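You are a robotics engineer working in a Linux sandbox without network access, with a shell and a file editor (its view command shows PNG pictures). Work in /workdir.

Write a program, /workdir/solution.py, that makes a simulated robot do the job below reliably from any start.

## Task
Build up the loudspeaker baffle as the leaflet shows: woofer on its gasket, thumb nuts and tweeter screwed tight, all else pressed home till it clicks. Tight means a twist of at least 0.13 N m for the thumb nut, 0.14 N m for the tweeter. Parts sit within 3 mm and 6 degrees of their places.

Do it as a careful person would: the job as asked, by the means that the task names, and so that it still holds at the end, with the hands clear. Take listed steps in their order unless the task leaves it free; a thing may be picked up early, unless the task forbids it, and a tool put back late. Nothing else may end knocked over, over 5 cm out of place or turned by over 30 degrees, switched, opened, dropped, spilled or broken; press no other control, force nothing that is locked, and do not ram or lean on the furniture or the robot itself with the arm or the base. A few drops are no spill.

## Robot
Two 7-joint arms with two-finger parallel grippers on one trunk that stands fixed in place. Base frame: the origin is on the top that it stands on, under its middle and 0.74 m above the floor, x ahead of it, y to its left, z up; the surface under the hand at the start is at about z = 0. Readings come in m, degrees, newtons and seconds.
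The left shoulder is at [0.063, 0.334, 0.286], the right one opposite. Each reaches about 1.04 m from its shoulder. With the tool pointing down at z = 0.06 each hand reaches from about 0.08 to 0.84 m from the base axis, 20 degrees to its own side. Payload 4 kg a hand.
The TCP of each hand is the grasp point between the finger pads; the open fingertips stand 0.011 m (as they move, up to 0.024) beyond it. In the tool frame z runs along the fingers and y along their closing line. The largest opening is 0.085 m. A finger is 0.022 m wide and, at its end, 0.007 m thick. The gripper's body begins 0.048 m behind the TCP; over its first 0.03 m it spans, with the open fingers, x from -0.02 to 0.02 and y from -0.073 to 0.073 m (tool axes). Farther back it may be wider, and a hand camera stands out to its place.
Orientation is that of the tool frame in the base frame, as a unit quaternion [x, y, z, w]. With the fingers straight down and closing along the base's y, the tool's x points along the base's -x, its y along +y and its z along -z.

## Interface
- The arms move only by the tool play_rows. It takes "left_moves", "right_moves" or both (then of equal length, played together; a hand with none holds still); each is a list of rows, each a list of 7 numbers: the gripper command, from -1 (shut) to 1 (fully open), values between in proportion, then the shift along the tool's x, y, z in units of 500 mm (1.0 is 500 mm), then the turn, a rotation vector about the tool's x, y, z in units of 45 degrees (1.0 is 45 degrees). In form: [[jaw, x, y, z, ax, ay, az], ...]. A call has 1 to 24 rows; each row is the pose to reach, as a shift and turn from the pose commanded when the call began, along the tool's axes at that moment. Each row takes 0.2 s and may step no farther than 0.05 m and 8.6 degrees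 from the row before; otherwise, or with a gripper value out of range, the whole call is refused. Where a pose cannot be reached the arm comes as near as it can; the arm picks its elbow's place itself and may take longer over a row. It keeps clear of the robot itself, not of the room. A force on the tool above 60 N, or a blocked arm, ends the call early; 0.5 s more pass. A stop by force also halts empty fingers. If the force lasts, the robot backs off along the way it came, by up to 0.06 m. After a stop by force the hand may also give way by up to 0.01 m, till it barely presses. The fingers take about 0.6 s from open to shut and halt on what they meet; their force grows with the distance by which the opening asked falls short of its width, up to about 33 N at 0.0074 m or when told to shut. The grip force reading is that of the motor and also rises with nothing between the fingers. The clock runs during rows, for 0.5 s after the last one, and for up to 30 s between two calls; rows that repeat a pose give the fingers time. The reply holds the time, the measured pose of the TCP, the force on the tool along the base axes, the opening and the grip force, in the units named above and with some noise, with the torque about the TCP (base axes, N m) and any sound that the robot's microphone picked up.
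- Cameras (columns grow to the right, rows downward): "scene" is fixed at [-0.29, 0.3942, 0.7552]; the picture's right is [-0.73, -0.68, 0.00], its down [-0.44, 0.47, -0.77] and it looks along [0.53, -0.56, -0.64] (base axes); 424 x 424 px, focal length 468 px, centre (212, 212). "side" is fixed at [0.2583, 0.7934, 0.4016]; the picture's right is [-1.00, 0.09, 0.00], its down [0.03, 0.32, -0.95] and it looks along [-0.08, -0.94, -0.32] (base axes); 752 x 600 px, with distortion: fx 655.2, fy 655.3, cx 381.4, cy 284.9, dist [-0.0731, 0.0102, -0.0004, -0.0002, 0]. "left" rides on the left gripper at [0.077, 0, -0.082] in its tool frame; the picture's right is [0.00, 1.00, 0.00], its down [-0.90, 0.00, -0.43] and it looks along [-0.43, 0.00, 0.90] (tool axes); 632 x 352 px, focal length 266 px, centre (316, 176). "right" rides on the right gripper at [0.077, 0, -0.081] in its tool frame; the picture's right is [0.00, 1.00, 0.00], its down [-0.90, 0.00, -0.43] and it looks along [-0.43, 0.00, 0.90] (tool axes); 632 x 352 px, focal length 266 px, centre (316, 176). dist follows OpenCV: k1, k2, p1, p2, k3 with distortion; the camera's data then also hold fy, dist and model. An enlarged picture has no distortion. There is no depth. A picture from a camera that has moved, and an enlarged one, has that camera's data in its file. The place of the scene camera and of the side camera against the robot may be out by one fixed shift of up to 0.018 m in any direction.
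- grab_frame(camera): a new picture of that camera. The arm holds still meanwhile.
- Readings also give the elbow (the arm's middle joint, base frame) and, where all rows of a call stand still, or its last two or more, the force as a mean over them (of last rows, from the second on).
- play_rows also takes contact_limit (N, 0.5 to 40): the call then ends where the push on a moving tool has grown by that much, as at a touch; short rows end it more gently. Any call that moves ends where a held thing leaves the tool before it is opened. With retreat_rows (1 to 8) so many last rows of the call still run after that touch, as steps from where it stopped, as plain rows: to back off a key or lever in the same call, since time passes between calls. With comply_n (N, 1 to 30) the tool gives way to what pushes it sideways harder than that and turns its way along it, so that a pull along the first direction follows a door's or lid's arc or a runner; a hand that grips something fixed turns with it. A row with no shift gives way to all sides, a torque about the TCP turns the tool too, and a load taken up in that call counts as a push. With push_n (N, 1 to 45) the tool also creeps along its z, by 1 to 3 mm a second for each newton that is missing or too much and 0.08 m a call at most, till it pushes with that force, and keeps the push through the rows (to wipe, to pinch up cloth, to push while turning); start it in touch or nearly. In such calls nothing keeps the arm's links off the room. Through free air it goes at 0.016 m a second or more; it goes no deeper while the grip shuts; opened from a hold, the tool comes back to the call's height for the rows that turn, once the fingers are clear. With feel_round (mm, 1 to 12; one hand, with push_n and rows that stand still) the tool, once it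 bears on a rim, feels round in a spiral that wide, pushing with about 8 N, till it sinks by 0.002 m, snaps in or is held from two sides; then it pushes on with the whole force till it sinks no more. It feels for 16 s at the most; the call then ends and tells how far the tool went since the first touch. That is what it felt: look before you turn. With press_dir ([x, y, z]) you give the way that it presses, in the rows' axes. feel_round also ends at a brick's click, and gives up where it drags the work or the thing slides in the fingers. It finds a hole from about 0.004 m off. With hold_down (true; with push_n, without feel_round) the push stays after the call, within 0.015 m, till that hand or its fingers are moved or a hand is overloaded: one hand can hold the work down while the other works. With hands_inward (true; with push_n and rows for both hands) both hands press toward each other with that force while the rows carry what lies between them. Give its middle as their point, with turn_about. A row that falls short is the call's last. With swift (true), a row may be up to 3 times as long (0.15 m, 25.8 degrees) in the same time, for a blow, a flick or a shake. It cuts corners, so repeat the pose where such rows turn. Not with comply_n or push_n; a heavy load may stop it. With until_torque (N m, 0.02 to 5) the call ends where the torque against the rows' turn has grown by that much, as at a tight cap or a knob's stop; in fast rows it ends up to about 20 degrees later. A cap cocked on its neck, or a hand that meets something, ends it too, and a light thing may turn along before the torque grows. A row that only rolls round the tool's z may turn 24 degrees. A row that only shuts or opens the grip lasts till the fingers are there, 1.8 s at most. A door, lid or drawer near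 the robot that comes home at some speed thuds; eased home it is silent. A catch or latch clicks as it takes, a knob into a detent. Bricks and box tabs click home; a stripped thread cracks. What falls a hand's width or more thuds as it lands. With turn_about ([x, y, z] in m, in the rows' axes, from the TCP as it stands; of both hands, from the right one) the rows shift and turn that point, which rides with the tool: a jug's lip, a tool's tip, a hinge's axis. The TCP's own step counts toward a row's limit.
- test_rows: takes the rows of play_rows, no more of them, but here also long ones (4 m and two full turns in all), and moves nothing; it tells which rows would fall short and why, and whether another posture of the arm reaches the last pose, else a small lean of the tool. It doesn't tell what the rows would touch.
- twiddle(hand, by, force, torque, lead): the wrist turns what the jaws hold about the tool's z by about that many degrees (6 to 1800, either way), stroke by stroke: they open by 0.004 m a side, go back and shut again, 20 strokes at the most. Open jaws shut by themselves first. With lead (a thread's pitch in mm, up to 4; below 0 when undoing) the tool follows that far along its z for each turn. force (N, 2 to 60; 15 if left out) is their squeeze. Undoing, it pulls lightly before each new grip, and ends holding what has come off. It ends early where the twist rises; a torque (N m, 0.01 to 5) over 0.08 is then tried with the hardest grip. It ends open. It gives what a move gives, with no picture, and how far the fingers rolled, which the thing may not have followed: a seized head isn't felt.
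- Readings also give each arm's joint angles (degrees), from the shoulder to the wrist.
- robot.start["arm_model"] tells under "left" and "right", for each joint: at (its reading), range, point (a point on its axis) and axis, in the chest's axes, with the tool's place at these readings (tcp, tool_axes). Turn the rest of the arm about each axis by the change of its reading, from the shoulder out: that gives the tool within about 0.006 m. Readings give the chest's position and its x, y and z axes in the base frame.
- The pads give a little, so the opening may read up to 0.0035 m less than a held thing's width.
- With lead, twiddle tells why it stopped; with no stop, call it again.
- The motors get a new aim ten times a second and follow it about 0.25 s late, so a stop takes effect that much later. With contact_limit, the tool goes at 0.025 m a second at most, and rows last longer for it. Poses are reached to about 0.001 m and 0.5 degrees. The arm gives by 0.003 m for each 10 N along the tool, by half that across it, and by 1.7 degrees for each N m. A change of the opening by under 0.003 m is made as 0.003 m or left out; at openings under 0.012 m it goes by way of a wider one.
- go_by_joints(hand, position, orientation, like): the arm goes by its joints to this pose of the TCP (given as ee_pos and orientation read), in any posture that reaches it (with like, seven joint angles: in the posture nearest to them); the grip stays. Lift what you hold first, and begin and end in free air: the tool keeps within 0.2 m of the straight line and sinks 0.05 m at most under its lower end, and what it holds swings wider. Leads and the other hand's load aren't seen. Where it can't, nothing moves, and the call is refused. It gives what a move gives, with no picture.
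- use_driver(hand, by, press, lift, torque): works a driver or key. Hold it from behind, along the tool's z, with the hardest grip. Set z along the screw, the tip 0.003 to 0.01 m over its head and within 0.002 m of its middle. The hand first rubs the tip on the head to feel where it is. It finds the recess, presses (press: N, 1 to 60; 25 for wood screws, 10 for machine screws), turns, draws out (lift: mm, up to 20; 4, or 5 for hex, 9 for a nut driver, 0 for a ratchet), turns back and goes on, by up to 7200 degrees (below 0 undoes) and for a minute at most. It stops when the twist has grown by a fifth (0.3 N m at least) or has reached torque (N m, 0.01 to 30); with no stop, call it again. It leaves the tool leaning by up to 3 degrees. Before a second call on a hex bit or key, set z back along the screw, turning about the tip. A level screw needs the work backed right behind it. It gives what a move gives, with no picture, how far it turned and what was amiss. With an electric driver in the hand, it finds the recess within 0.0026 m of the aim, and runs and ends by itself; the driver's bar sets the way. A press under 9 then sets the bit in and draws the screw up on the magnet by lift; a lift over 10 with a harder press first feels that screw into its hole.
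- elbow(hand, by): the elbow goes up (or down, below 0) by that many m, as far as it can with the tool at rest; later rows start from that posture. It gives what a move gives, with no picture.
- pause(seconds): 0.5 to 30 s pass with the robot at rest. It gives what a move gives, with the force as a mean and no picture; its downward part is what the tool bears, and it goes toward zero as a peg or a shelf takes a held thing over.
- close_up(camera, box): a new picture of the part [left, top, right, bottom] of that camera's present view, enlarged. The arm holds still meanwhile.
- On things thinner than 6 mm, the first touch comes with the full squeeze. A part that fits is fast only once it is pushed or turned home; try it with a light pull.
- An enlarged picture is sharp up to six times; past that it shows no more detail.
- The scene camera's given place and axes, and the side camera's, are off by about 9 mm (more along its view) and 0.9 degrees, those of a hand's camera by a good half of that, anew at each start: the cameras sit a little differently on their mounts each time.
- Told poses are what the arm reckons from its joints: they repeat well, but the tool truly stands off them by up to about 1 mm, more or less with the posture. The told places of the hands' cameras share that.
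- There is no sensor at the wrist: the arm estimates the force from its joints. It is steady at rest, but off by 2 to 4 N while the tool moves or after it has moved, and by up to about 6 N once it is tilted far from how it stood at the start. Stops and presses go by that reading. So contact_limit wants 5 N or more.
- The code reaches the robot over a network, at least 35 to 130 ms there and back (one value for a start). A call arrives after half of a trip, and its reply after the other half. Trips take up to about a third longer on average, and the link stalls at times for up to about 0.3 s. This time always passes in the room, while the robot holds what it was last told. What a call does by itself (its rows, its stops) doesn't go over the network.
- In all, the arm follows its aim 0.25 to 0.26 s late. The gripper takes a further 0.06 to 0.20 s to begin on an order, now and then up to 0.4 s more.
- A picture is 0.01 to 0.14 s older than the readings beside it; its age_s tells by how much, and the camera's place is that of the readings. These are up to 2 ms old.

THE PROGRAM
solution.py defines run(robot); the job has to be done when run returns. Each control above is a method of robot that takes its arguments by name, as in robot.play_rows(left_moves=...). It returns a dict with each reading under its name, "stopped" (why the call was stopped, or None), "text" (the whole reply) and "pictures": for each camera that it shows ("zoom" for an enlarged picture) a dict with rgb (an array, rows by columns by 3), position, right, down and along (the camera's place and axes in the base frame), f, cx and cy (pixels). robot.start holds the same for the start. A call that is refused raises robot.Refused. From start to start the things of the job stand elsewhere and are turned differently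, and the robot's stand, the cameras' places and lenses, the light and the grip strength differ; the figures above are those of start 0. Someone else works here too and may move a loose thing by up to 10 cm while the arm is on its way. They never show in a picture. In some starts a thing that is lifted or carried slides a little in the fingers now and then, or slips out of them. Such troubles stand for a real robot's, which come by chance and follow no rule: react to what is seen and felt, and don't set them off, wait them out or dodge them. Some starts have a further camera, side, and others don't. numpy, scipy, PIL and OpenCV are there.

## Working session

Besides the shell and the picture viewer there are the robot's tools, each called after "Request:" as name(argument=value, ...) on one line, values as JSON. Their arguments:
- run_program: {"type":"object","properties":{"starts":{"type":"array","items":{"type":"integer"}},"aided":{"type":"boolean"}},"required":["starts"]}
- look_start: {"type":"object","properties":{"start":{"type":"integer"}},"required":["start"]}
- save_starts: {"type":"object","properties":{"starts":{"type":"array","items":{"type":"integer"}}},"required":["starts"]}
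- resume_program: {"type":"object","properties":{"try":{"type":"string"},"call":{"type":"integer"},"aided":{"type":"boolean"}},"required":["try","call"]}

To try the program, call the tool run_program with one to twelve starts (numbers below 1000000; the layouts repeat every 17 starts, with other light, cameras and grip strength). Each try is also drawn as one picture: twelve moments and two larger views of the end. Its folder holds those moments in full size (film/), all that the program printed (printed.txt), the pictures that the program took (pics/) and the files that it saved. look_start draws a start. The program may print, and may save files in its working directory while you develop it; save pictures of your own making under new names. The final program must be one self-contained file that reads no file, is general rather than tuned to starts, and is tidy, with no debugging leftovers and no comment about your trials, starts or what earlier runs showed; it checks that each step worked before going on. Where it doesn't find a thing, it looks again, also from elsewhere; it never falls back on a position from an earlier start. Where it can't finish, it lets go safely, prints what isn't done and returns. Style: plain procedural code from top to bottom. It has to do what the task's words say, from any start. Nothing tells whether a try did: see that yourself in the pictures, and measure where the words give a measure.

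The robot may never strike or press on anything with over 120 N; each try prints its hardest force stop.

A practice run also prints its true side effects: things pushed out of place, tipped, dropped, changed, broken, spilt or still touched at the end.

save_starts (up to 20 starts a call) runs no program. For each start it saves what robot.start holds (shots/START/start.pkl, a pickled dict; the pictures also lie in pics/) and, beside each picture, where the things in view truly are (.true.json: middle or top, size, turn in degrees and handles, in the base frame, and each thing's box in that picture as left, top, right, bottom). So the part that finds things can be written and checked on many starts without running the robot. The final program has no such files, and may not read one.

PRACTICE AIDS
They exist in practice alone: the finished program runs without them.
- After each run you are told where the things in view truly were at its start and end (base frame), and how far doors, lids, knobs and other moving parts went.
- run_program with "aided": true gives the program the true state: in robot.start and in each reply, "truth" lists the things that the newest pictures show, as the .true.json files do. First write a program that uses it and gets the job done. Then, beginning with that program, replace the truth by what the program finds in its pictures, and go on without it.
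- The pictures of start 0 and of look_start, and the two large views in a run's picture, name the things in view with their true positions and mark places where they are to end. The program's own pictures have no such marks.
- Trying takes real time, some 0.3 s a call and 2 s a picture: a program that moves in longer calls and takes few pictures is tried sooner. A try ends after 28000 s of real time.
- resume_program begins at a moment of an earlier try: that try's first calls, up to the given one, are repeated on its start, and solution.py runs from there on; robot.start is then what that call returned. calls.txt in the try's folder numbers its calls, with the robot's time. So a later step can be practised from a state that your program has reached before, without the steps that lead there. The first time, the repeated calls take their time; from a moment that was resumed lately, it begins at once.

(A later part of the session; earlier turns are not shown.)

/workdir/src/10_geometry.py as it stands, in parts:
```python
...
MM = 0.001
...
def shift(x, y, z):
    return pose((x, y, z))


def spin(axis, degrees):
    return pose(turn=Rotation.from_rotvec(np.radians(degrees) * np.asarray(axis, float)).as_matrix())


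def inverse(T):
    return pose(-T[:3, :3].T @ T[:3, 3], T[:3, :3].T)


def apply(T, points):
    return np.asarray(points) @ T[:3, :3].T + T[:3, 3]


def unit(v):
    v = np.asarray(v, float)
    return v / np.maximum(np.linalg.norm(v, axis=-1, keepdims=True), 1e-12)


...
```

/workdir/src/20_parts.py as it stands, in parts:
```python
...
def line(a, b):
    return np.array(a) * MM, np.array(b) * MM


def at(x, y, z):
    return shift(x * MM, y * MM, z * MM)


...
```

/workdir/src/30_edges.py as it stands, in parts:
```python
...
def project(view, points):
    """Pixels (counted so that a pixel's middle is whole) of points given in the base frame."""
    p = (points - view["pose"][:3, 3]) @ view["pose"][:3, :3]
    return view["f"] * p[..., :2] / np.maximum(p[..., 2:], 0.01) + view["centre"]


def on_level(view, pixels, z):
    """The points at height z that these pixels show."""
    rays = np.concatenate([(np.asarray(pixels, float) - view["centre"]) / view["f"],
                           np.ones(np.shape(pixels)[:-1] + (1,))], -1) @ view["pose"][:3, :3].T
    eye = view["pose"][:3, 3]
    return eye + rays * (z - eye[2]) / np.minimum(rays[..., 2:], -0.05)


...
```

Request:
run_program(starts=[0,1,2,3,4,6,7,9,11,13,14,15], aided=true)

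```text
start 0: the program ran to its end; ended at 34 s after 25 calls; force stops 0; side effects: none; picture: runs/010_start0/film.png
truly, at the start (base frame, m): loudspeaker baffle middle [0.389, -0.099, 0.018], turned -92.0 degrees; woofer gasket middle [0.276, 0.164, 0.01], turned 106.0 degrees; woofer middle [0.464, 0.182, 0.026], turned -84.0 degrees; thumb nut middle [0.098, 0.074, 0.007], turned -100.0 degrees; thumb nut middle [0.235, 0.023, 0.007], turned -71.0 degrees; thumb nut middle [0.076, 0.018, 0.007], turned 120.0 degrees; thumb nut middle [0.248, -0.22, 0.007], turned -125.0 degrees; tweeter middle [0.352, -0.319, 0.018], turned 106.0 degrees; port tube middle [0.627, -0.408, 0.017], turned -38.0 degrees; port tube middle [0.467, -0.329, 0.017], turned -117.0 degrees; crossover board middle [0.125, -0.101, 0.013], turned 178.0 degrees; large coil middle [0.183, -0.363, 0.01], turned -122.0 degrees; small coil middle [0.155, -0.238, 0.01], turned 109.0 degrees; bass capacitor middle [0.243, -0.167, 0.007], turned 90.0 degrees; treble capacitor middle [0.238, -0.113, 0.005], turned 32.0 degrees; ceramic resistor middle [0.259, -0.323, 0.005], turned -180.0 degrees
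truly, at the end (base frame, m): loudspeaker baffle middle [0.389, -0.099, 0.018], turned -92.0 degrees; woofer gasket middle [0.276, 0.164, 0.01], turned 106.0 degrees; woofer middle [0.464, 0.182, 0.026], turned -84.0 degrees; thumb nut middle [0.098, 0.074, 0.007], turned -100.0 degrees; thumb nut middle [0.235, 0.023, 0.007], turned -71.0 degrees; thumb nut middle [0.076, 0.018, 0.007], turned 120.0 degrees; thumb nut middle [0.248, -0.22, 0.007], turned -125.0 degrees; tweeter middle [0.352, -0.319, 0.018], turned 106.0 degrees; port tube middle [0.627, -0.408, 0.017], turned -38.0 degrees; port tube middle [0.467, -0.329, 0.017], turned -117.0 degrees; crossover board middle [0.125, -0.101, 0.013], turned 178.0 degrees; large coil middle [0.183, -0.363, 0.01], turned -122.0 degrees; small coil middle [0.155, -0.238, 0.01], turned 109.0 degrees; bass capacitor middle [0.243, -0.167, 0.007], turned 90.0 degrees; treble capacitor middle [0.238, -0.113, 0.005], turned 32.0 degrees; ceramic resistor middle [0.259, -0.323, 0.005], turned -180.0 degrees

start 1: the program ran to its end; ended at 32 s after 25 calls; force stops 0; side effects: none; picture: runs/010_start1/film.png
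truly, at the start (base frame, m): loudspeaker baffle middle [0.372, -0.09, 0.018], turned -90.0 degrees; woofer gasket middle [0.297, 0.165, 0.01], turned 90.0 degrees; woofer middle [0.465, 0.18, 0.026], turned -95.0 degrees; thumb nut middle [0.245, -0.142, 0.007], turned 168.0 degrees; thumb nut middle [0.22, 0.045, 0.007], turned 111.0 degrees; thumb nut middle [0.247, -0.067, 0.007], turned 124.0 degrees; thumb nut middle [0.171, 0.009, 0.007], turned -95.0 degrees; tweeter middle [0.491, -0.366, 0.018], turned -179.0 degrees; port tube middle [0.64, -0.371, 0.017], turned -13.0 degrees; port tube middle [0.506, -0.198, 0.04], turned -76.0 degrees; crossover board middle [0.307, -0.3, 0.013], turned -93.0 degrees; large coil middle [0.503, -0.042, 0.01], turned -158.0 degrees; small coil middle [0.179, -0.439, 0.01], turned 71.0 degrees; bass capacitor middle [0.454, -0.298, 0.007], turned 136.0 degrees; treble capacitor middle [0.149, -0.09, 0.005], turned 84.0 degrees; ceramic resistor middle [0.153, -0.273, 0.005], turned 20.0 degrees
truly, at the end (base frame, m): loudspeaker baffle middle [0.372, -0.09, 0.018], turned -90.0 degrees; woofer gasket middle [0.297, 0.165, 0.01], turned 90.0 degrees; woofer middle [0.465, 0.18, 0.026], turned -95.0 degrees; thumb nut middle [0.245, -0.142, 0.007], turned 168.0 degrees; thumb nut middle [0.22, 0.045, 0.007], turned 111.0 degrees; thumb nut middle [0.247, -0.067, 0.007], turned 124.0 degrees; thumb nut middle [0.171, 0.009, 0.007], turned -95.0 degrees; tweeter middle [0.491, -0.366, 0.018], turned -179.0 degrees; port tube middle [0.64, -0.371, 0.017], turned -13.0 degrees; port tube middle [0.506, -0.198, 0.04], turned -76.0 degrees; crossover board middle [0.307, -0.3, 0.013], turned -93.0 degrees; large coil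 middle [0.503, -0.042, 0.01], turned -158.0 degrees; small coil middle [0.179, -0.439, 0.01], turned 71.0 degrees; bass capacitor middle [0.454, -0.298, 0.007], turned 136.0 degrees; treble capacitor middle [0.149, -0.09, 0.005], turned 84.0 degrees; ceramic resistor middle [0.153, -0.273, 0.005], turned 20.0 degrees

start 2: the program ran to its end; ended at 35 s after 26 calls; force stops 0; side effects: none; picture: runs/010_start2/film.png
truly, at the start (base frame, m): loudspeaker baffle middle [0.372, -0.29, 0.018], turned -90.0 degrees; woofer gasket middle [0.297, -0.035, 0.01], turned 90.0 degrees; woofer middle [0.462, -0.02, 0.026], turned -90.0 degrees; thumb nut middle [0.107, -0.211, 0.007], turned -10.0 degrees; thumb nut middle [0.246, -0.429, 0.007], turned 97.0 degrees; thumb nut middle [0.177, -0.341, 0.007], turned 135.0 degrees; thumb nut middle [0.216, -0.178, 0.007], turned -1.0 degrees; tweeter middle [0.482, -0.588, 0.018], turned -90.0 degrees; port tube middle [0.496, -0.48, 0.017], turned -97.0 degrees; port tube middle [0.577, -0.569, 0.017], turned -40.0 degrees; crossover board middle [0.321, -0.516, 0.013], turned -88.0 degrees; large coil middle [0.084, -0.558, 0.01], turned 140.0 degrees; small coil middle [0.195, -0.403, 0.01], turned -1.0 degrees; bass capacitor middle [0.108, -0.46, 0.007], turned -40.0 degrees; treble capacitor middle [0.181, -0.472, 0.005], turned -23.0 degrees; ceramic resistor middle [0.425, -0.621, 0.005], turned -101.0 degrees
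truly, at the end (base frame, m): loudspeaker baffle middle [0.372, -0.29, 0.018], turned -90.0 degrees; woofer gasket middle [0.297, -0.035, 0.01], turned 90.0 degrees; woofer middle [0.462, -0.02, 0.026], turned -90.0 degrees; thumb nut middle [0.107, -0.211, 0.007], turned -10.0 degrees; thumb nut middle [0.246, -0.429, 0.007], turned 97.0 degrees; thumb nut middle [0.177, -0.341, 0.007], turned 135.0 degrees; thumb nut middle [0.216, -0.178, 0.007], turned -1.0 degrees; tweeter middle [0.482, -0.588, 0.018], turned -90.0 degrees; port tube middle [0.496, -0.48, 0.017], turned -97.0 degrees; port tube middle [0.577, -0.569, 0.017], turned -40.0 degrees; crossover board middle [0.321, -0.516, 0.013], turned -88.0 degrees; large coil middle [0.084, -0.558, 0.01], turned 140.0 degrees; small coil middle [0.195, -0.403, 0.01], turned -1.0 degrees; bass capacitor middle [0.108, -0.46, 0.007], turned -40.0 degrees; treble capacitor middle [0.181, -0.472, 0.005], turned -23.0 degrees; ceramic resistor middle [0.425, -0.621, 0.005], turned -101.0 degrees

start 3: the program ran to its end; ended at 32 s after 25 calls; force stops 0; side effects: none; picture: runs/010_start3/film.png
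truly, at the start (base frame, m): loudspeaker baffle middle [0.322, -0.04, 0.018], turned -90.0 degrees; woofer gasket middle [0.219, 0.213, 0.01], turned 103.0 degrees; woofer middle [0.413, 0.207, 0.026], turned -93.0 degrees; thumb nut middle [0.452, 0.082, 0.007], turned -70.0 degrees; thumb nut middle [0.177, -0.076, 0.007], turned -52.0 degrees; thumb nut middle [0.096, -0.018, 0.007], turned -19.0 degrees; thumb nut middle [0.148, 0.036, 0.007], turned -158.0 degrees; tweeter middle [0.544, -0.317, 0.018], turned 80.0 degrees; port tube middle [0.452, -0.22, 0.017], turned 155.0 degrees; port tube middle [0.411, -0.276, 0.017], turned 171.0 degrees; crossover board middle [0.242, -0.255, 0.013], turned 89.0 degrees; large coil middle [0.419, -0.36, 0.01], turned -159.0 degrees; small coil middle [0.112, -0.126, 0.01], turned -105.0 degrees; bass capacitor middle [0.449, -0.067, 0.007], turned -171.0 degrees; treble capacitor middle [0.455, -0.137, 0.005], turned -62.0 degrees; ceramic resistor middle [0.101, -0.224, 0.005], turned -78.0 degrees
truly, at the end (base frame, m): loudspeaker baffle middle [0.322, -0.04, 0.018], turned -90.0 degrees; woofer gasket middle [0.219, 0.213, 0.01], turned 103.0 degrees; woofer middle [0.413, 0.207, 0.026], turned -93.0 degrees; thumb nut middle [0.452, 0.082, 0.007], turned -70.0 degrees; thumb nut middle [0.177, -0.076, 0.007], turned -52.0 degrees; thumb nut middle [0.096, -0.018, 0.007], turned -19.0 degrees; thumb nut middle [0.148, 0.036, 0.007], turned -158.0 degrees; tweeter middle [0.544, -0.317, 0.018], turned 80.0 degrees; port tube middle [0.452, -0.22, 0.017], turned 155.0 degrees; port tube middle [0.411, -0.276, 0.017], turned 171.0 degrees; crossover board middle [0.242, -0.255, 0.013], turned 89.0 degrees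; large coil middle [0.419, -0.36, 0.01], turned -159.0 degrees; small coil middle [0.112, -0.126, 0.01], turned -105.0 degrees; bass capacitor middle [0.449, -0.067, 0.007], turned -171.0 degrees; treble capacitor middle [0.455, -0.137, 0.005], turned -62.0 degrees; ceramic resistor middle [0.101, -0.224, 0.005], turned -78.0 degrees

start 4: the program ran to its end; ended at 32 s after 22 calls; force stops 0; side effects: none; picture: runs/010_start4/film.png
truly, at the start (base frame, m): loudspeaker baffle middle [0.431, -0.303, 0.018], turned -92.0 degrees; woofer gasket middle [0.241, -0.034, 0.01], turned 101.0 degrees; woofer middle [0.469, -0.008, 0.026], turned -88.0 degrees; thumb nut middle [0.137, -0.288, 0.007], turned -11.0 degrees; thumb nut middle [0.308, -0.292, 0.007], turned 52.0 degrees; thumb nut middle [0.296, -0.207, 0.007], turned 66.0 degrees; thumb nut middle [0.24, -0.269, 0.007], turned -96.0 degrees; tweeter middle [0.474, -0.524, 0.018], turned -127.0 degrees; port tube middle [0.606, -0.57, 0.017], turned 142.0 degrees; port tube middle [0.236, -0.373, 0.017], turned -31.0 degrees; crossover board middle [0.31, -0.508, 0.013], turned -90.0 degrees; large coil middle [0.131, -0.435, 0.01], turned 161.0 degrees; small coil middle [0.192, -0.476, 0.01], turned 156.0 degrees; bass capacitor middle [0.482, -0.632, 0.007], turned 90.0 degrees; treble capacitor middle [0.114, -0.526, 0.005], turned -6.0 degrees; ceramic resistor middle [0.318, -0.654, 0.005], turned -14.0 degrees
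truly, at the end (base frame, m): loudspeaker baffle middle [0.431, -0.303, 0.018], turned -92.0 degrees; woofer gasket middle [0.241, -0.034, 0.01], turned 101.0 degrees; woofer middle [0.469, -0.008, 0.026], turned -88.0 degrees; thumb nut middle [0.137, -0.288, 0.007], turned -11.0 degrees; thumb nut middle [0.308, -0.292, 0.007], turned 52.0 degrees; thumb nut middle [0.296, -0.207, 0.007], turned 66.0 degrees; thumb nut middle [0.24, -0.269, 0.007], turned -96.0 degrees; tweeter middle [0.474, -0.524, 0.018], turned -127.0 degrees; port tube middle [0.606, -0.57, 0.017], turned 142.0 degrees; port tube middle [0.236, -0.373, 0.017], turned -31.0 degrees; crossover board middle [0.31, -0.508, 0.013], turned -90.0 degrees; large coil middle [0.131, -0.435, 0.01], turned 161.0 degrees; small coil middle [0.192, -0.476, 0.01], turned 156.0 degrees; bass capacitor middle [0.482, -0.632, 0.007], turned 90.0 degrees; treble capacitor middle [0.114, -0.526, 0.005], turned -6.0 degrees; ceramic resistor middle [0.318, -0.654, 0.005], turned -14.0 degrees
left 0.15 0.18 no way leads there

start 6: the program ran to its end; ended at 34 s after 25 calls; force stops 0; side effects: none; picture: runs/010_start6/film.png
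truly, at the start (base frame, m): loudspeaker baffle middle [0.372, -0.09, 0.018], turned -90.0 degrees; woofer gasket middle [0.297, 0.165, 0.01], turned 90.0 degrees; woofer middle [0.466, 0.179, 0.026], turned -90.0 degrees; thumb nut middle [0.148, 0.112, 0.007], turned -86.0 degrees; thumb nut middle [0.151, -0.177, 0.007], turned -51.0 degrees; thumb nut middle [0.501, 0.05, 0.007], turned 137.0 degrees; thumb nut middle [0.231, -0.24, 0.007], turned -10.0 degrees; tweeter middle [0.656, -0.371, 0.018], turned -162.0 degrees; port tube middle [0.518, -0.352, 0.04], turned -85.0 degrees; port tube middle [0.438, -0.308, 0.017], turned -91.0 degrees; crossover board middle [0.275, -0.307, 0.013], turned -83.0 degrees; large coil middle [0.155, -0.401, 0.01], turned -76.0 degrees; small coil middle [0.501, -0.178, 0.01], turned -97.0 degrees; bass capacitor middle [0.485, -0.418, 0.007], turned 111.0 degrees; treble capacitor middle [0.22, -0.056, 0.005], turned 11.0 degrees; ceramic resistor middle [0.326, -0.454, 0.005], turned 77.0 degrees
truly, at the end (base frame, m): loudspeaker baffle middle [0.372, -0.09, 0.018], turned -90.0 degrees; woofer gasket middle [0.297, 0.165, 0.01], turned 90.0 degrees; woofer middle [0.466, 0.179, 0.026], turned -90.0 degrees; thumb nut middle [0.148, 0.112, 0.007], turned -86.0 degrees; thumb nut middle [0.151, -0.177, 0.007], turned -51.0 degrees; thumb nut middle [0.501, 0.05, 0.007], turned 137.0 degrees; thumb nut middle [0.231, -0.24, 0.007], turned -10.0 degrees; tweeter middle [0.656, -0.371, 0.018], turned -162.0 degrees; port tube middle [0.518, -0.352, 0.04], turned -85.0 degrees; port tube middle [0.438, -0.308, 0.017], turned -91.0 degrees; crossover board middle [0.275, -0.307, 0.013], turned -83.0 degrees; large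 coil middle [0.155, -0.401, 0.01], turned -76.0 degrees; small coil middle [0.501, -0.178, 0.01], turned -97.0 degrees; bass capacitor middle [0.485, -0.418, 0.007], turned 111.0 degrees; treble capacitor middle [0.22, -0.056, 0.005], turned 11.0 degrees; ceramic resistor middle [0.326, -0.454, 0.005], turned 77.0 degrees

start 7: the program ran to its end; ended at 34 s after 25 calls; force stops 0; side effects: none; picture: runs/010_start7/film.png
truly, at the start (base frame, m): loudspeaker baffle middle [0.372, -0.09, 0.018], turned -90.0 degrees; woofer gasket middle [0.29, 0.165, 0.01], turned 91.0 degrees; woofer middle [0.462, 0.184, 0.026], turned -86.0 degrees; thumb nut middle [0.233, 0.021, 0.007], turned -132.0 degrees; thumb nut middle [0.136, -0.142, 0.007], turned 33.0 degrees; thumb nut middle [0.125, -0.055, 0.007], turned 57.0 degrees; thumb nut middle [0.212, -0.433, 0.007], turned -11.0 degrees; tweeter middle [0.579, -0.373, 0.018], turned -123.0 degrees; port tube middle [0.467, -0.308, 0.017], turned 122.0 degrees; port tube middle [0.206, -0.094, 0.017], turned 104.0 degrees; crossover board middle [0.322, -0.299, 0.013], turned -90.0 degrees; large coil middle [0.118, 0.021, 0.01], turned 178.0 degrees; small coil middle [0.118, -0.256, 0.01], turned -154.0 degrees; bass capacitor middle [0.509, -0.197, 0.007], turned 89.0 degrees; treble capacitor middle [0.337, -0.46, 0.005], turned 35.0 degrees; ceramic resistor middle [0.199, -0.229, 0.005], turned -57.0 degrees
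truly, at the end (base frame, m): loudspeaker baffle middle [0.372, -0.09, 0.018], turned -90.0 degrees; woofer gasket middle [0.29, 0.165, 0.01], turned 91.0 degrees; woofer middle [0.462, 0.184, 0.026], turned -86.0 degrees; thumb nut middle [0.233, 0.021, 0.007], turned -132.0 degrees; thumb nut middle [0.136, -0.142, 0.007], turned 33.0 degrees; thumb nut middle [0.125, -0.055, 0.007], turned 57.0 degrees; thumb nut middle [0.212, -0.433, 0.007], turned -11.0 degrees; tweeter middle [0.579, -0.373, 0.018], turned -123.0 degrees; port tube middle [0.467, -0.308, 0.017], turned 122.0 degrees; port tube middle [0.206, -0.094, 0.017], turned 104.0 degrees; crossover board middle [0.322, -0.299, 0.013], turned -90.0 degrees; large coil middle [0.118, 0.021, 0.01], turned 178.0 degrees; small coil middle [0.118, -0.256, 0.01], turned -154.0 degrees; bass capacitor middle [0.509, -0.197, 0.007], turned 89.0 degrees; treble capacitor middle [0.337, -0.46, 0.005], turned 35.0 degrees; ceramic resistor middle [0.199, -0.229, 0.005], turned -57.0 degrees

start 9: the program ran to its end; ended at 33 s after 25 calls; force stops 0; side effects: none; picture: runs/010_start9/film.png
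truly, at the start (base frame, m): loudspeaker baffle middle [0.377, -0.094, 0.018], turned -90.0 degrees; woofer gasket middle [0.297, 0.165, 0.01], turned 90.0 degrees; woofer middle [0.469, 0.148, 0.026], turned -90.0 degrees; thumb nut middle [0.152, -0.008, 0.007], turned -56.0 degrees; thumb nut middle [0.249, -0.002, 0.007], turned -133.0 degrees; thumb nut middle [0.172, 0.045, 0.007], turned 144.0 degrees; thumb nut middle [0.51, -0.004, 0.007], turned 15.0 degrees; tweeter middle [0.482, -0.388, 0.018], turned -90.0 degrees; port tube middle [0.596, -0.36, 0.017], turned 62.0 degrees; port tube middle [0.179, -0.082, 0.017], turned 149.0 degrees; crossover board middle [0.43, -0.316, 0.013], turned -91.0 degrees; large coil middle [0.089, -0.207, 0.01], turned 85.0 degrees; small coil middle [0.214, -0.243, 0.01], turned -175.0 degrees; bass capacitor middle [0.168, -0.161, 0.007], turned 24.0 degrees; treble capacitor middle [0.394, -0.443, 0.005], turned -55.0 degrees; ceramic resistor middle [0.469, -0.435, 0.005], turned 19.0 degrees
truly, at the end (base frame, m): loudspeaker baffle middle [0.377, -0.094, 0.018], turned -90.0 degrees; woofer gasket middle [0.297, 0.165, 0.01], turned 90.0 degrees; woofer middle [0.469, 0.148, 0.026], turned -90.0 degrees; thumb nut middle [0.152, -0.008, 0.007], turned -56.0 degrees; thumb nut middle [0.249, -0.002, 0.007], turned -133.0 degrees; thumb nut middle [0.172, 0.045, 0.007], turned 144.0 degrees; thumb nut middle [0.51, -0.004, 0.007], turned 15.0 degrees; tweeter middle [0.482, -0.388, 0.018], turned -90.0 degrees; port tube middle [0.596, -0.36, 0.017], turned 62.0 degrees; port tube middle [0.179, -0.082, 0.017], turned 149.0 degrees; crossover board middle [0.43, -0.316, 0.013], turned -91.0 degrees; large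 coil middle [0.089, -0.207, 0.01], turned 85.0 degrees; small coil middle [0.214, -0.243, 0.01], turned -175.0 degrees; bass capacitor middle [0.168, -0.161, 0.007], turned 24.0 degrees; treble capacitor middle [0.394, -0.443, 0.005], turned -55.0 degrees; ceramic resistor middle [0.469, -0.435, 0.005], turned 19.0 degrees

start 11: the program ran to its end; ended at 33 s after 26 calls; force stops 0; side effects: none; picture: runs/010_start11/film.png
truly, at the start (base frame, m): loudspeaker baffle middle [0.372, -0.09, 0.018], turned -90.0 degrees; woofer gasket middle [0.201, 0.165, 0.01], turned 94.0 degrees; woofer middle [0.466, 0.174, 0.026], turned -91.0 degrees; thumb nut middle [0.25, -0.047, 0.007], turned -129.0 degrees; thumb nut middle [0.213, -0.109, 0.007], turned -78.0 degrees; thumb nut middle [0.159, -0.114, 0.007], turned 87.0 degrees; thumb nut middle [0.495, 0.059, 0.007], turned -6.0 degrees; tweeter middle [0.568, -0.402, 0.018], turned 156.0 degrees; port tube middle [0.509, -0.292, 0.017], turned -90.0 degrees; port tube middle [0.448, -0.286, 0.04], turned -78.0 degrees; crossover board middle [0.227, -0.239, 0.013], turned -176.0 degrees; large coil middle [0.107, -0.066, 0.01], turned 59.0 degrees; small coil middle [0.13, -0.276, 0.01], turned -86.0 degrees; bass capacitor middle [0.165, -0.388, 0.007], turned 39.0 degrees; treble capacitor middle [0.457, -0.406, 0.005], turned -71.0 degrees; ceramic resistor middle [0.342, -0.294, 0.005], turned 158.0 degrees
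truly, at the end (base frame, m): loudspeaker baffle middle [0.372, -0.09, 0.018], turned -90.0 degrees; woofer gasket middle [0.201, 0.165, 0.01], turned 94.0 degrees; woofer middle [0.466, 0.174, 0.026], turned -91.0 degrees; thumb nut middle [0.25, -0.047, 0.007], turned -129.0 degrees; thumb nut middle [0.213, -0.109, 0.007], turned -78.0 degrees; thumb nut middle [0.159, -0.114, 0.007], turned 87.0 degrees; thumb nut middle [0.495, 0.059, 0.007], turned -6.0 degrees; tweeter middle [0.568, -0.402, 0.018], turned 156.0 degrees; port tube middle [0.509, -0.292, 0.017], turned -90.0 degrees; port tube middle [0.448, -0.286, 0.04], turned -78.0 degrees; crossover board middle [0.227, -0.239, 0.013], turned -176.0 degrees; large coil middle [0.107, -0.066, 0.01], turned 59.0 degrees; small coil middle [0.13, -0.276, 0.01], turned -86.0 degrees; bass capacitor middle [0.165, -0.388, 0.007], turned 39.0 degrees; treble capacitor middle [0.457, -0.406, 0.005], turned -71.0 degrees; ceramic resistor middle [0.342, -0.294, 0.005], turned 158.0 degrees

start 13: the program ran to its end; ended at 32 s after 25 calls; force stops 0; side effects: none; picture: runs/010_start13/film.png
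truly, at the start (base frame, m): loudspeaker baffle middle [0.372, -0.09, 0.018], turned -90.0 degrees; woofer gasket middle [0.297, 0.165, 0.01], turned 90.0 degrees; woofer middle [0.465, 0.176, 0.026], turned -97.0 degrees; thumb nut middle [0.188, -0.231, 0.007], turned -175.0 degrees; thumb nut middle [0.103, -0.047, 0.007], turned 67.0 degrees; thumb nut middle [0.252, -0.148, 0.007], turned -42.0 degrees; thumb nut middle [0.492, -0.076, 0.007], turned 94.0 degrees; tweeter middle [0.626, -0.388, 0.018], turned -128.0 degrees; port tube middle [0.504, -0.393, 0.017], turned 11.0 degrees; port tube middle [0.495, -0.316, 0.017], turned 27.0 degrees; crossover board middle [0.342, -0.299, 0.013], turned -87.0 degrees; large coil middle [0.173, -0.328, 0.01], turned 106.0 degrees; small coil middle [0.225, 0.012, 0.01], turned 124.0 degrees; bass capacitor middle [0.131, -0.182, 0.007], turned -17.0 degrees; treble capacitor middle [0.419, -0.461, 0.005], turned 24.0 degrees; ceramic resistor middle [0.24, -0.207, 0.005], turned 136.0 degrees
truly, at the end (base frame, m): loudspeaker baffle middle [0.372, -0.09, 0.018], turned -90.0 degrees; woofer gasket middle [0.297, 0.165, 0.01], turned 90.0 degrees; woofer middle [0.465, 0.176, 0.026], turned -97.0 degrees; thumb nut middle [0.188, -0.231, 0.007], turned -175.0 degrees; thumb nut middle [0.103, -0.047, 0.007], turned 67.0 degrees; thumb nut middle [0.252, -0.148, 0.007], turned -42.0 degrees; thumb nut middle [0.492, -0.076, 0.007], turned 94.0 degrees; tweeter middle [0.626, -0.388, 0.018], turned -128.0 degrees; port tube middle [0.504, -0.393, 0.017], turned 11.0 degrees; port tube middle [0.495, -0.316, 0.017], turned 27.0 degrees; crossover board middle [0.342, -0.299, 0.013], turned -87.0 degrees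; large coil middle [0.173, -0.328, 0.01], turned 106.0 degrees; small coil middle [0.225, 0.012, 0.01], turned 124.0 degrees; bass capacitor middle [0.131, -0.182, 0.007], turned -17.0 degrees; treble capacitor middle [0.419, -0.461, 0.005], turned 24.0 degrees; ceramic resistor middle [0.24, -0.207, 0.005], turned 136.0 degrees

start 14: the program ran to its end; ended at 33 s after 25 calls; force stops 0; side effects: none; picture: runs/010_start14/film.png
truly, at the start (base frame, m): loudspeaker baffle middle [0.372, -0.09, 0.018], turned -90.0 degrees; woofer gasket middle [0.297, 0.165, 0.01], turned 90.0 degrees; woofer middle [0.457, 0.165, 0.026], turned -90.0 degrees; thumb nut middle [0.191, -0.119, 0.007], turned 91.0 degrees; thumb nut middle [0.122, -0.141, 0.007], turned -41.0 degrees; thumb nut middle [0.206, -0.202, 0.007], turned 138.0 degrees; thumb nut middle [0.192, -0.041, 0.007], turned -113.0 degrees; tweeter middle [0.588, -0.347, 0.018], turned -132.0 degrees; port tube middle [0.601, -0.459, 0.017], turned -170.0 degrees; port tube middle [0.48, -0.332, 0.017], turned -52.0 degrees; crossover board middle [0.31, -0.308, 0.013], turned -90.0 degrees; large coil middle [0.144, -0.37, 0.01], turned -88.0 degrees; small coil middle [0.509, -0.056, 0.01], turned -40.0 degrees; bass capacitor middle [0.1, -0.25, 0.007], turned 143.0 degrees; treble capacitor middle [0.421, -0.366, 0.005], turned -167.0 degrees; ceramic resistor middle [0.501, -0.421, 0.005], turned 151.0 degrees
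truly, at the end (base frame, m): loudspeaker baffle middle [0.372, -0.09, 0.018], turned -90.0 degrees; woofer gasket middle [0.297, 0.165, 0.01], turned 90.0 degrees; woofer middle [0.457, 0.165, 0.026], turned -90.0 degrees; thumb nut middle [0.191, -0.119, 0.007], turned 91.0 degrees; thumb nut middle [0.122, -0.141, 0.007], turned -41.0 degrees; thumb nut middle [0.206, -0.202, 0.007], turned 138.0 degrees; thumb nut middle [0.192, -0.041, 0.007], turned -113.0 degrees; tweeter middle [0.588, -0.347, 0.018], turned -132.0 degrees; port tube middle [0.601, -0.459, 0.017], turned -170.0 degrees; port tube middle [0.48, -0.332, 0.017], turned -52.0 degrees; crossover board middle [0.31, -0.308, 0.013], turned -90.0 degrees; large coil middle [0.144, -0.37, 0.01], turned -88.0 degrees; small coil middle [0.509, -0.056, 0.01], turned -40.0 degrees; bass capacitor middle [0.1, -0.25, 0.007], turned 143.0 degrees; treble capacitor middle [0.421, -0.366, 0.005], turned -167.0 degrees; ceramic resistor middle [0.501, -0.421, 0.005], turned 151.0 degrees

start 15: the program ran to its end; ended at 32 s after 25 calls; force stops 0; side effects: none; picture: runs/010_start15/film.png
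truly, at the start (base frame, m): loudspeaker baffle middle [0.372, -0.09, 0.018], turned -90.0 degrees; woofer gasket middle [0.297, 0.165, 0.01], turned 90.0 degrees; woofer middle [0.467, 0.187, 0.026], turned -88.0 degrees; thumb nut middle [0.172, 0.181, 0.007], turned -30.0 degrees; thumb nut middle [0.236, -0.176, 0.007], turned 35.0 degrees; thumb nut middle [0.493, -0.11, 0.007], turned 105.0 degrees; tweeter middle [0.621, -0.399, 0.018], turned -98.0 degrees; port tube middle [0.486, -0.408, 0.017], turned -3.0 degrees; port tube middle [0.322, -0.293, 0.017], turned 0.0 degrees; crossover board middle [0.173, -0.034, 0.013], turned 161.0 degrees; large coil middle [0.143, -0.367, 0.01], turned -150.0 degrees; small coil middle [0.182, -0.24, 0.01], turned 52.0 degrees; bass capacitor middle [0.455, -0.284, 0.007], turned -84.0 degrees; treble capacitor middle [0.223, -0.298, 0.005], turned -11.0 degrees; ceramic resistor middle [0.201, -0.418, 0.005], turned -84.0 degrees; output valve middle [0.455, -0.516, 0.067], turned 90.0 degrees
truly, at the end (base frame, m): loudspeaker baffle middle [0.372, -0.09, 0.018], turned -90.0 degrees; woofer gasket middle [0.297, 0.165, 0.01], turned 90.0 degrees; woofer middle [0.467, 0.187, 0.026], turned -88.0 degrees; thumb nut middle [0.172, 0.181, 0.007], turned -30.0 degrees; thumb nut middle [0.076, 0.011, 0.007], turned 115.0 degrees; thumb nut middle [0.236, -0.176, 0.007], turned 35.0 degrees; thumb nut middle [0.493, -0.11, 0.007], turned 105.0 degrees; tweeter middle [0.621, -0.399, 0.018], turned -98.0 degrees; port tube middle [0.486, -0.408, 0.017], turned -3.0 degrees; port tube middle [0.322, -0.293, 0.017], turned 0.0 degrees; crossover board middle [0.173, -0.034, 0.013], turned 161.0 degrees; large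 coil middle [0.143, -0.367, 0.01], turned -150.0 degrees; small coil middle [0.182, -0.24, 0.01], turned 52.0 degrees; bass capacitor middle [0.455, -0.284, 0.007], turned -84.0 degrees; treble capacitor middle [0.223, -0.298, 0.005], turned -11.0 degrees; ceramic resistor middle [0.201, -0.418, 0.005], turned -84.0 degrees
```

```bash
cd /workdir && cat > tools/sv.py <<'EOF'
import pickle,glob,json,sys,time
for f in sorted(glob.glob('/workdir/src/*.py')):
    if f.split('/')[-1]<'90': exec(open(f).read())
exec(open('/workdir/tools/truthjob.py').read())
np.set_printoptions(precision=3,suppress=True,linewidth=200)
SS=[0,1,2,3,4,6,7,9,11,13,14,15]
def load(s):
    mat,out=pickle.load(open(f'/workdir/runs/010_start{s}/survey.pkl','rb'))
    for v in out: v['rgb']=v['rgb'].astype(np.float32);v['fields']={}
    return mat,out
def save(name,ims,cols=1):
    ims=[np.clip(i,0,255).astype(np.uint8) for i in ims]
    h=max(i.shape[0] for i in ims);w=max(i.shape[1] for i in ims)
    W=np.zeros((h*((len(ims)+cols-1)//cols),w*cols,3),np.uint8)
    for k,i in enumerate(ims): W[(k//cols)*h:(k//cols)*h+i.shape[0],(k%cols)*w:(k%cols)*w+i.shape[1]]=i
    cv2.imwrite('/workdir/pics/'+name,W[...,::-1])
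EOF
cat > /tmp/a.py <<'EOF'
exec(open('/workdir/tools/sv.py').read())
ims=[]
for s in (2,15):
    m,o=load(s); ims+=[v['rgb'] for v in o if v['tag']!='full']+[o[2]['rgb']]
save('t.png',ims,3)
EOF
python /tmp/a.py
```

```text
(no output)
```

View /workdir/pics/t.png

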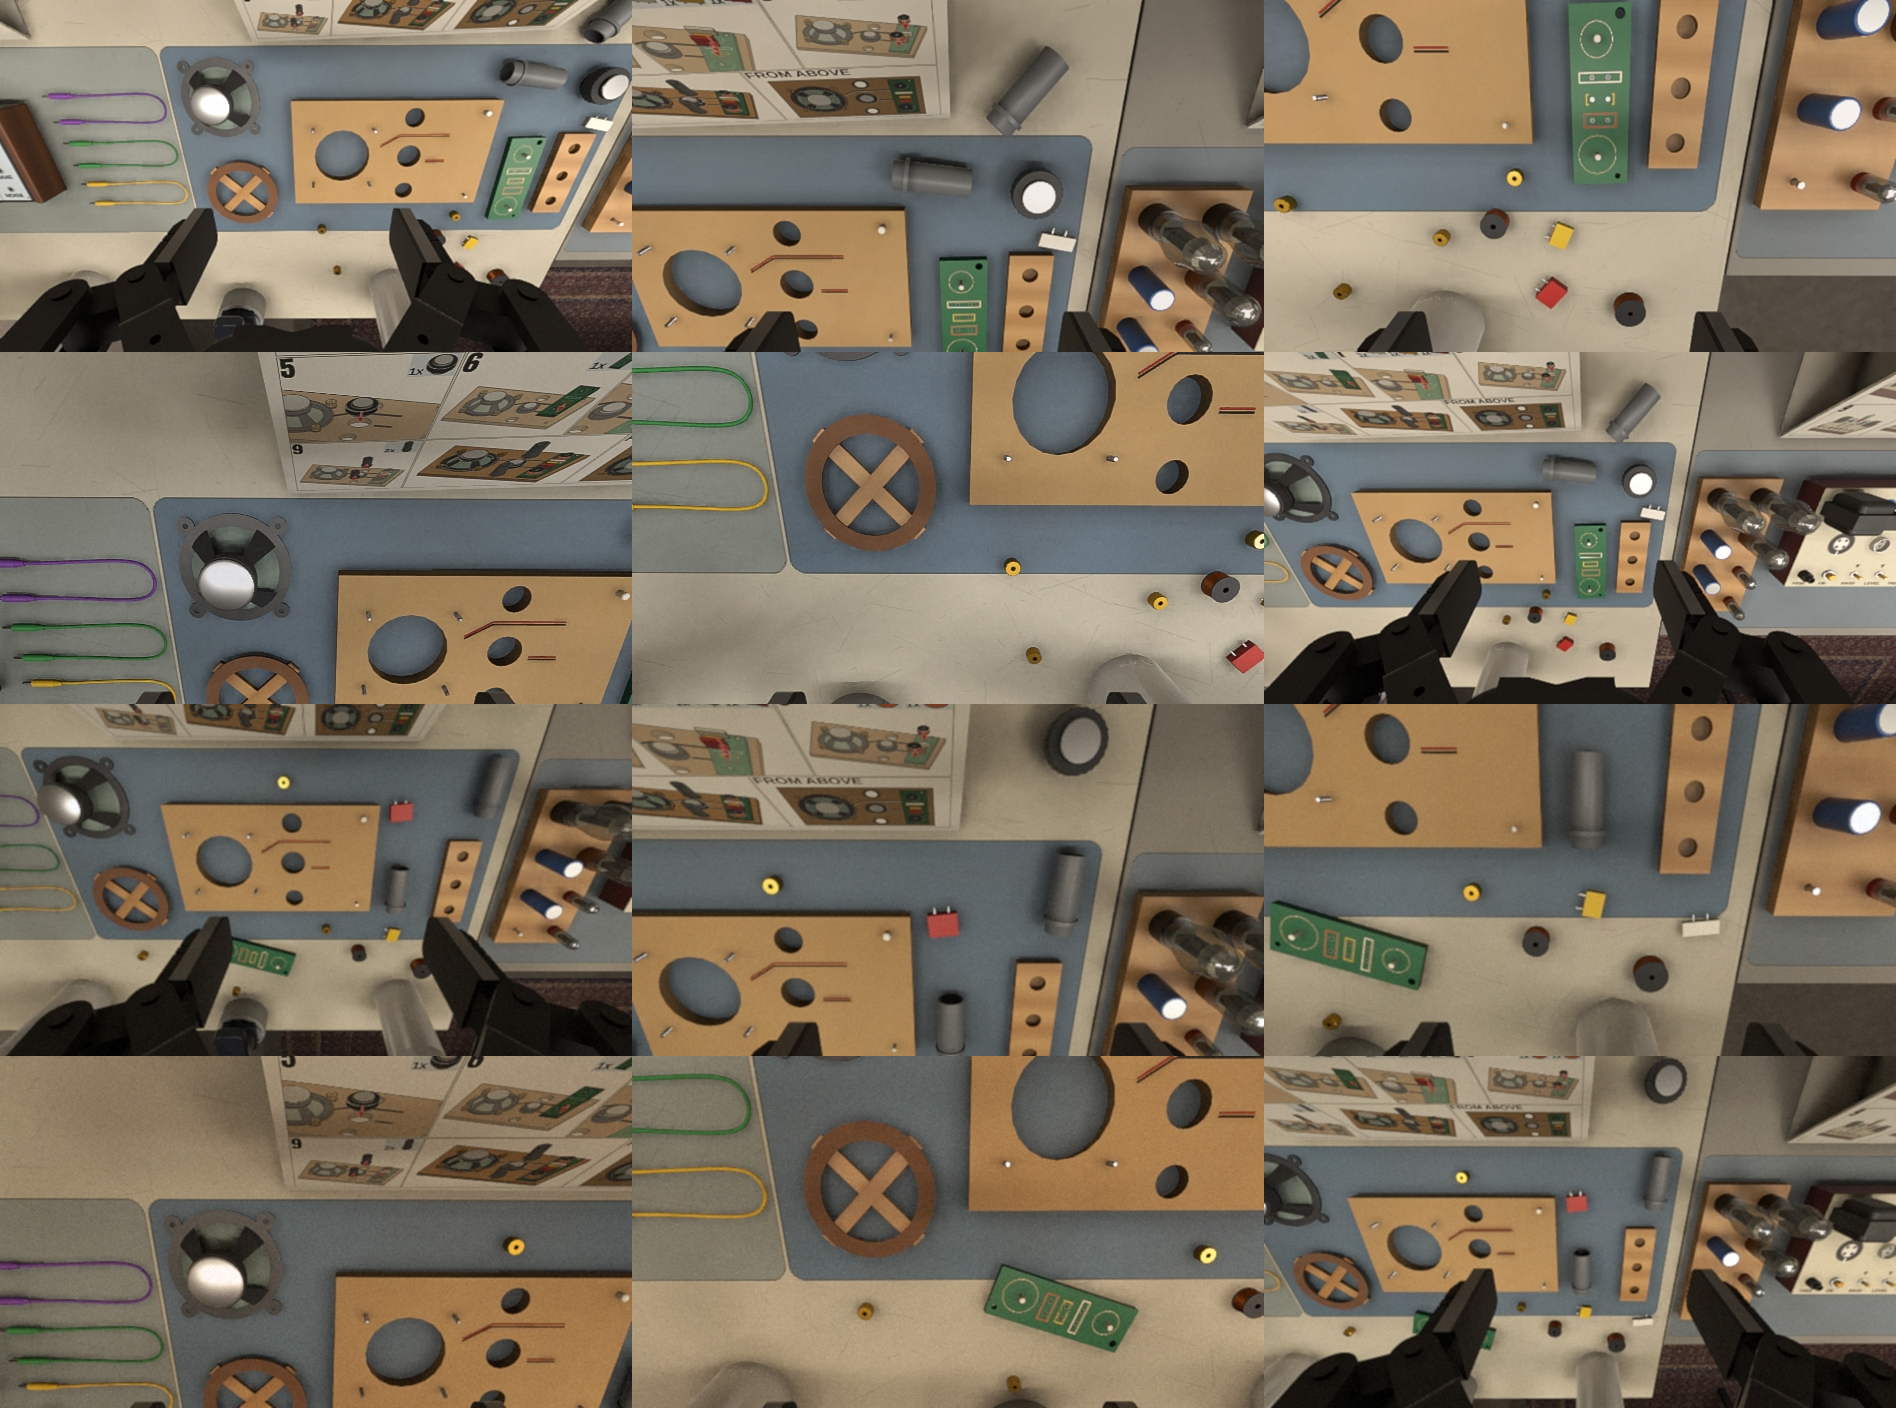

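```bash
cd /workdir && cat > /tmp/a.py <<'EOF'
exec(open('/workdir/tools/sv.py').read())
def ortho(v,T,x0,x1,y0,y1,z,res):
    xs=np.arange(x1,x0,-res);ys=np.arange(y1,y0,-res)
    G=np.stack(np.broadcast_arrays(xs[:,None],ys[None],z),-1)*MM
    im=cv2.remap(v['rgb'],project(v,apply(T,G)).astype(np.float32),None,cv2.INTER_CUBIC).clip(0,255).astype(np.uint8).copy()
    for x in range(-400,500,50):
        r=int((x1-x)/res);cv2.line(im,(0,r),(im.shape[1],r),(255,255,0),1);cv2.putText(im,str(x),(0,r-2),0,.4,(255,255,255))
    for y in range(-700,500,50):
        c=int((y1-y)/res);cv2.line(im,(c,0),(c,im.shape[0]),(255,255,0),1);cv2.putText(im,str(y),(c+2,10),0,.4,(255,255,255))
    return im
ims=[]
for s in (2,3,4):
    m,o=load(s); ims+=[ortho(o[2],m,-200,330,-620,-190,0,0.8)]
save('t.png',ims,3)
def tri(obs):
    A=np.zeros((3,3));b=np.zeros(3);R=[]
    for v,u in obs:
        r=unit(v['pose'][:3,:3]@np.append((np.array(u)-v['centre'])/v['f'],1));R.append((v['pose'][:3,3],r))
    for o,r in R: P=np.eye(3)-np.outer(r,r);A+=P;b+=P@o
    return np.linalg.solve(A,b)
m,o=load(2)
for n,a,b in (('cap1',(1162-632,298),(1868-1264,14)),('peg',None,None)):
    if a: print(n,apply(inverse(m),tri([(o[1],a),(o[3],b)])))
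print('valve tip z=128',apply(inverse(m),on_level(o[1],[(1210-632,258),(1248-632,315)],0.128)))
print('cap2 z=', [apply(inverse(m),on_level(o[3],[(1846-1264,113)],z)) for z in(.06,.07,.08)])
print('cams',apply(inverse(m),[o[1]['pose'][:3,3],o[3]['pose'][:3,3]]))
EOF
python /tmp/a.py
```

```text
cap1 [ 0.017 -0.426  0.071]
valve tip z=128 [[ 0.089 -0.421  0.128]
 [ 0.034 -0.471  0.128]]
cap2 z= [array([[-0.054, -0.436,  0.06 ]]), array([[-0.054, -0.43 ,  0.07 ]]), array([[-0.053, -0.424,  0.08 ]])]
cams [[ 0.229 -0.207  0.425]
 [-0.024 -0.207  0.426]]
```

View /workdir/pics/t.png

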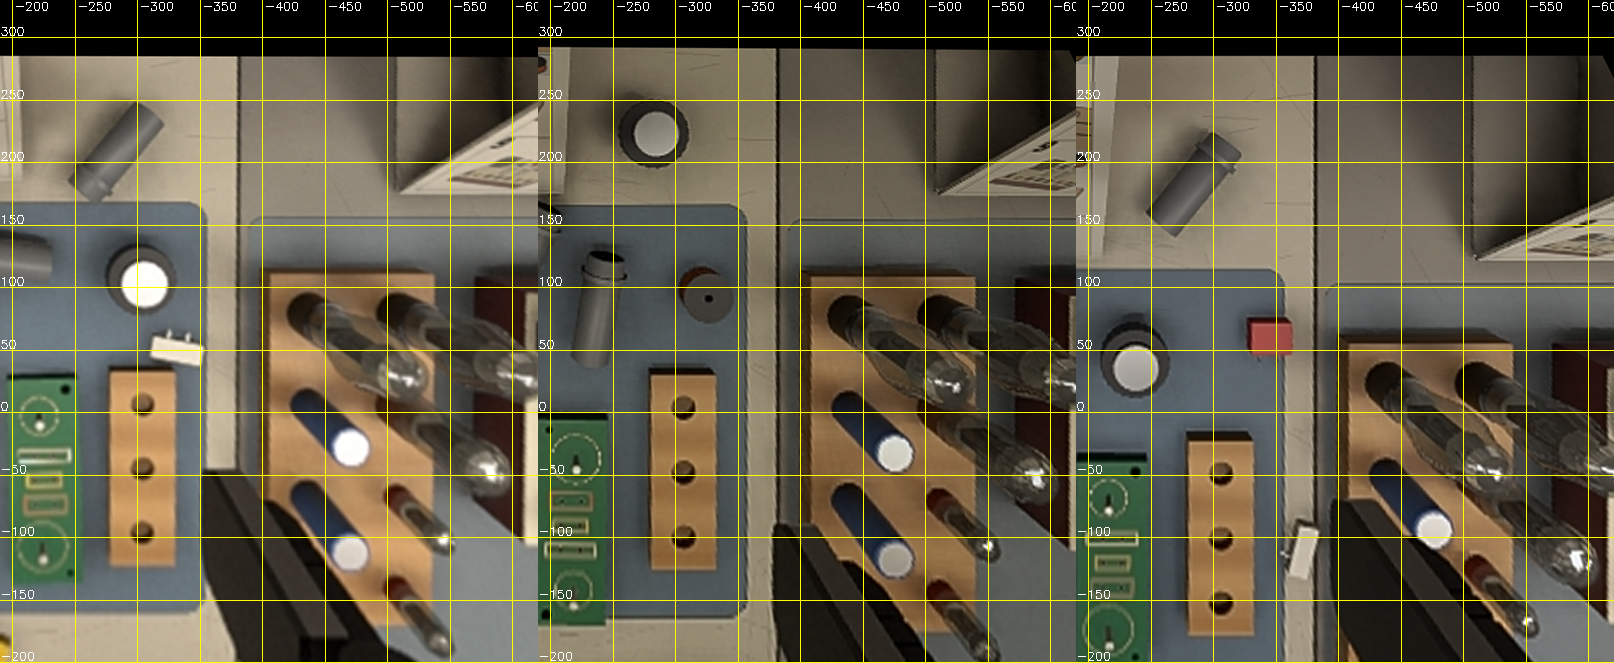

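```bash
cd /workdir && cat > /tmp/a.py <<'EOF'
exec(open('/workdir/tools/sv.py').read())
def ortho(v,T,x0,x1,y0,y1,z,res):
    xs=np.arange(x1,x0,-res);ys=np.arange(y1,y0,-res)
    G=np.stack(np.broadcast_arrays(xs[:,None],ys[None],z),-1)*MM
    im=cv2.remap(v['rgb'],project(v,apply(T,G)).astype(np.float32),None,cv2.INTER_CUBIC).clip(0,255).astype(np.uint8).copy()
    for x in range(-400,500,50):
        r=int((x1-x)/res);cv2.line(im,(0,r),(im.shape[1],r),(255,255,0),1);cv2.putText(im,str(x),(0,r-2),0,.4,(255,255,255))
    for y in range(-700,500,50):
        c=int((y1-y)/res);cv2.line(im,(c,0),(c,im.shape[0]),(255,255,0),1);cv2.putText(im,str(y),(c+2,10),0,.4,(255,255,255))
    return im
ims=[]
for s in SS:
    m,o=load(s)
    if s==4: m=shift(.372,-.29,0)
    ims+=[np.hstack([ortho(o[5 if s!=4 else 0],m,140,260,140,400,0,0.8),ortho(o[1],m,140,260,-400,-140,0,0.8)])]
save('t.png',ims,2)
EOF
python /tmp/a.py
```

```text
(no output)
```

View /workdir/pics/t.png

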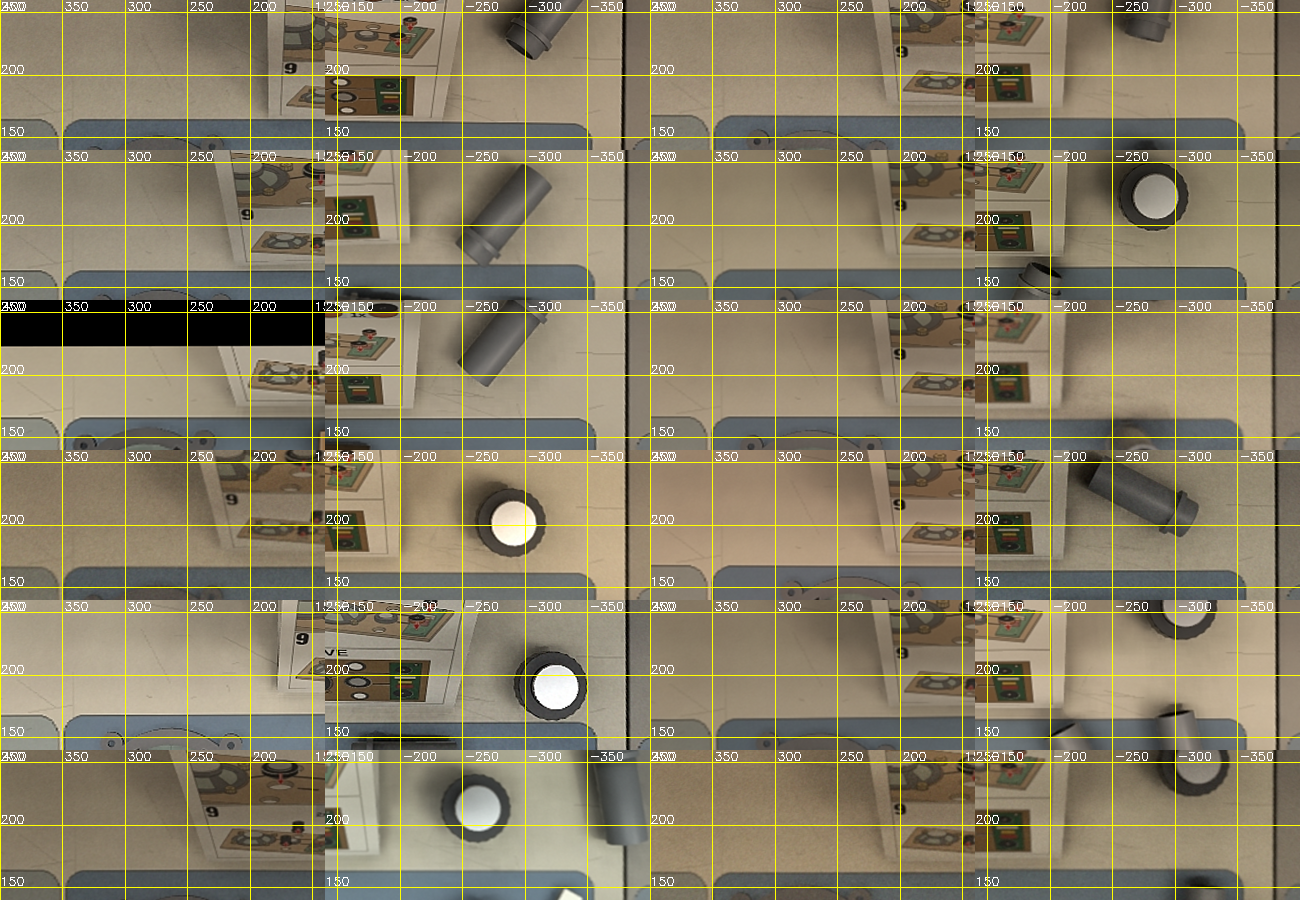

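```bash
cd /workdir && cat > /tmp/a.py <<'EOF'
exec(open('/workdir/tools/sv.py').read())
def ortho(v,T,x0,x1,y0,y1,z,res):
    xs=np.arange(x1,x0,-res);ys=np.arange(y1,y0,-res)
    G=np.stack(np.broadcast_arrays(xs[:,None],ys[None],z),-1)*MM
    im=cv2.remap(v['rgb'],project(v,apply(T,G)).astype(np.float32),None,cv2.INTER_CUBIC).clip(0,255).astype(np.uint8).copy()
    for x in range(-400,500,20):
        r=int((x1-x)/res);cv2.line(im,(0,r),(8,r),(255,255,0),1);cv2.putText(im,str(x),(10,r+3),0,.35,(255,0,0))
    for y in range(-700,500,20):
        c=int((y1-y)/res);cv2.line(im,(c,0),(c,8),(255,255,0),1);cv2.putText(im,str(y),(c-12,20),0,.3,(255,0,0))
    return im
ims=[]
m,o=load(1)
for lean in (33,):
    T=m@at(177,0,0)@spin(Y,lean-90)
    ims+=[ortho(o[k],T,-20,190,-240,240,0,0.6) for k in (1,5,0)]
m,o=load(13);T=m@at(177,0,0)@spin(Y,33-90);ims+=[ortho(o[1],T,-20,190,-240,240,0,0.6)]
save('t.png',ims,2)
EOF
python /tmp/a.py
```

```text
(no output)
```

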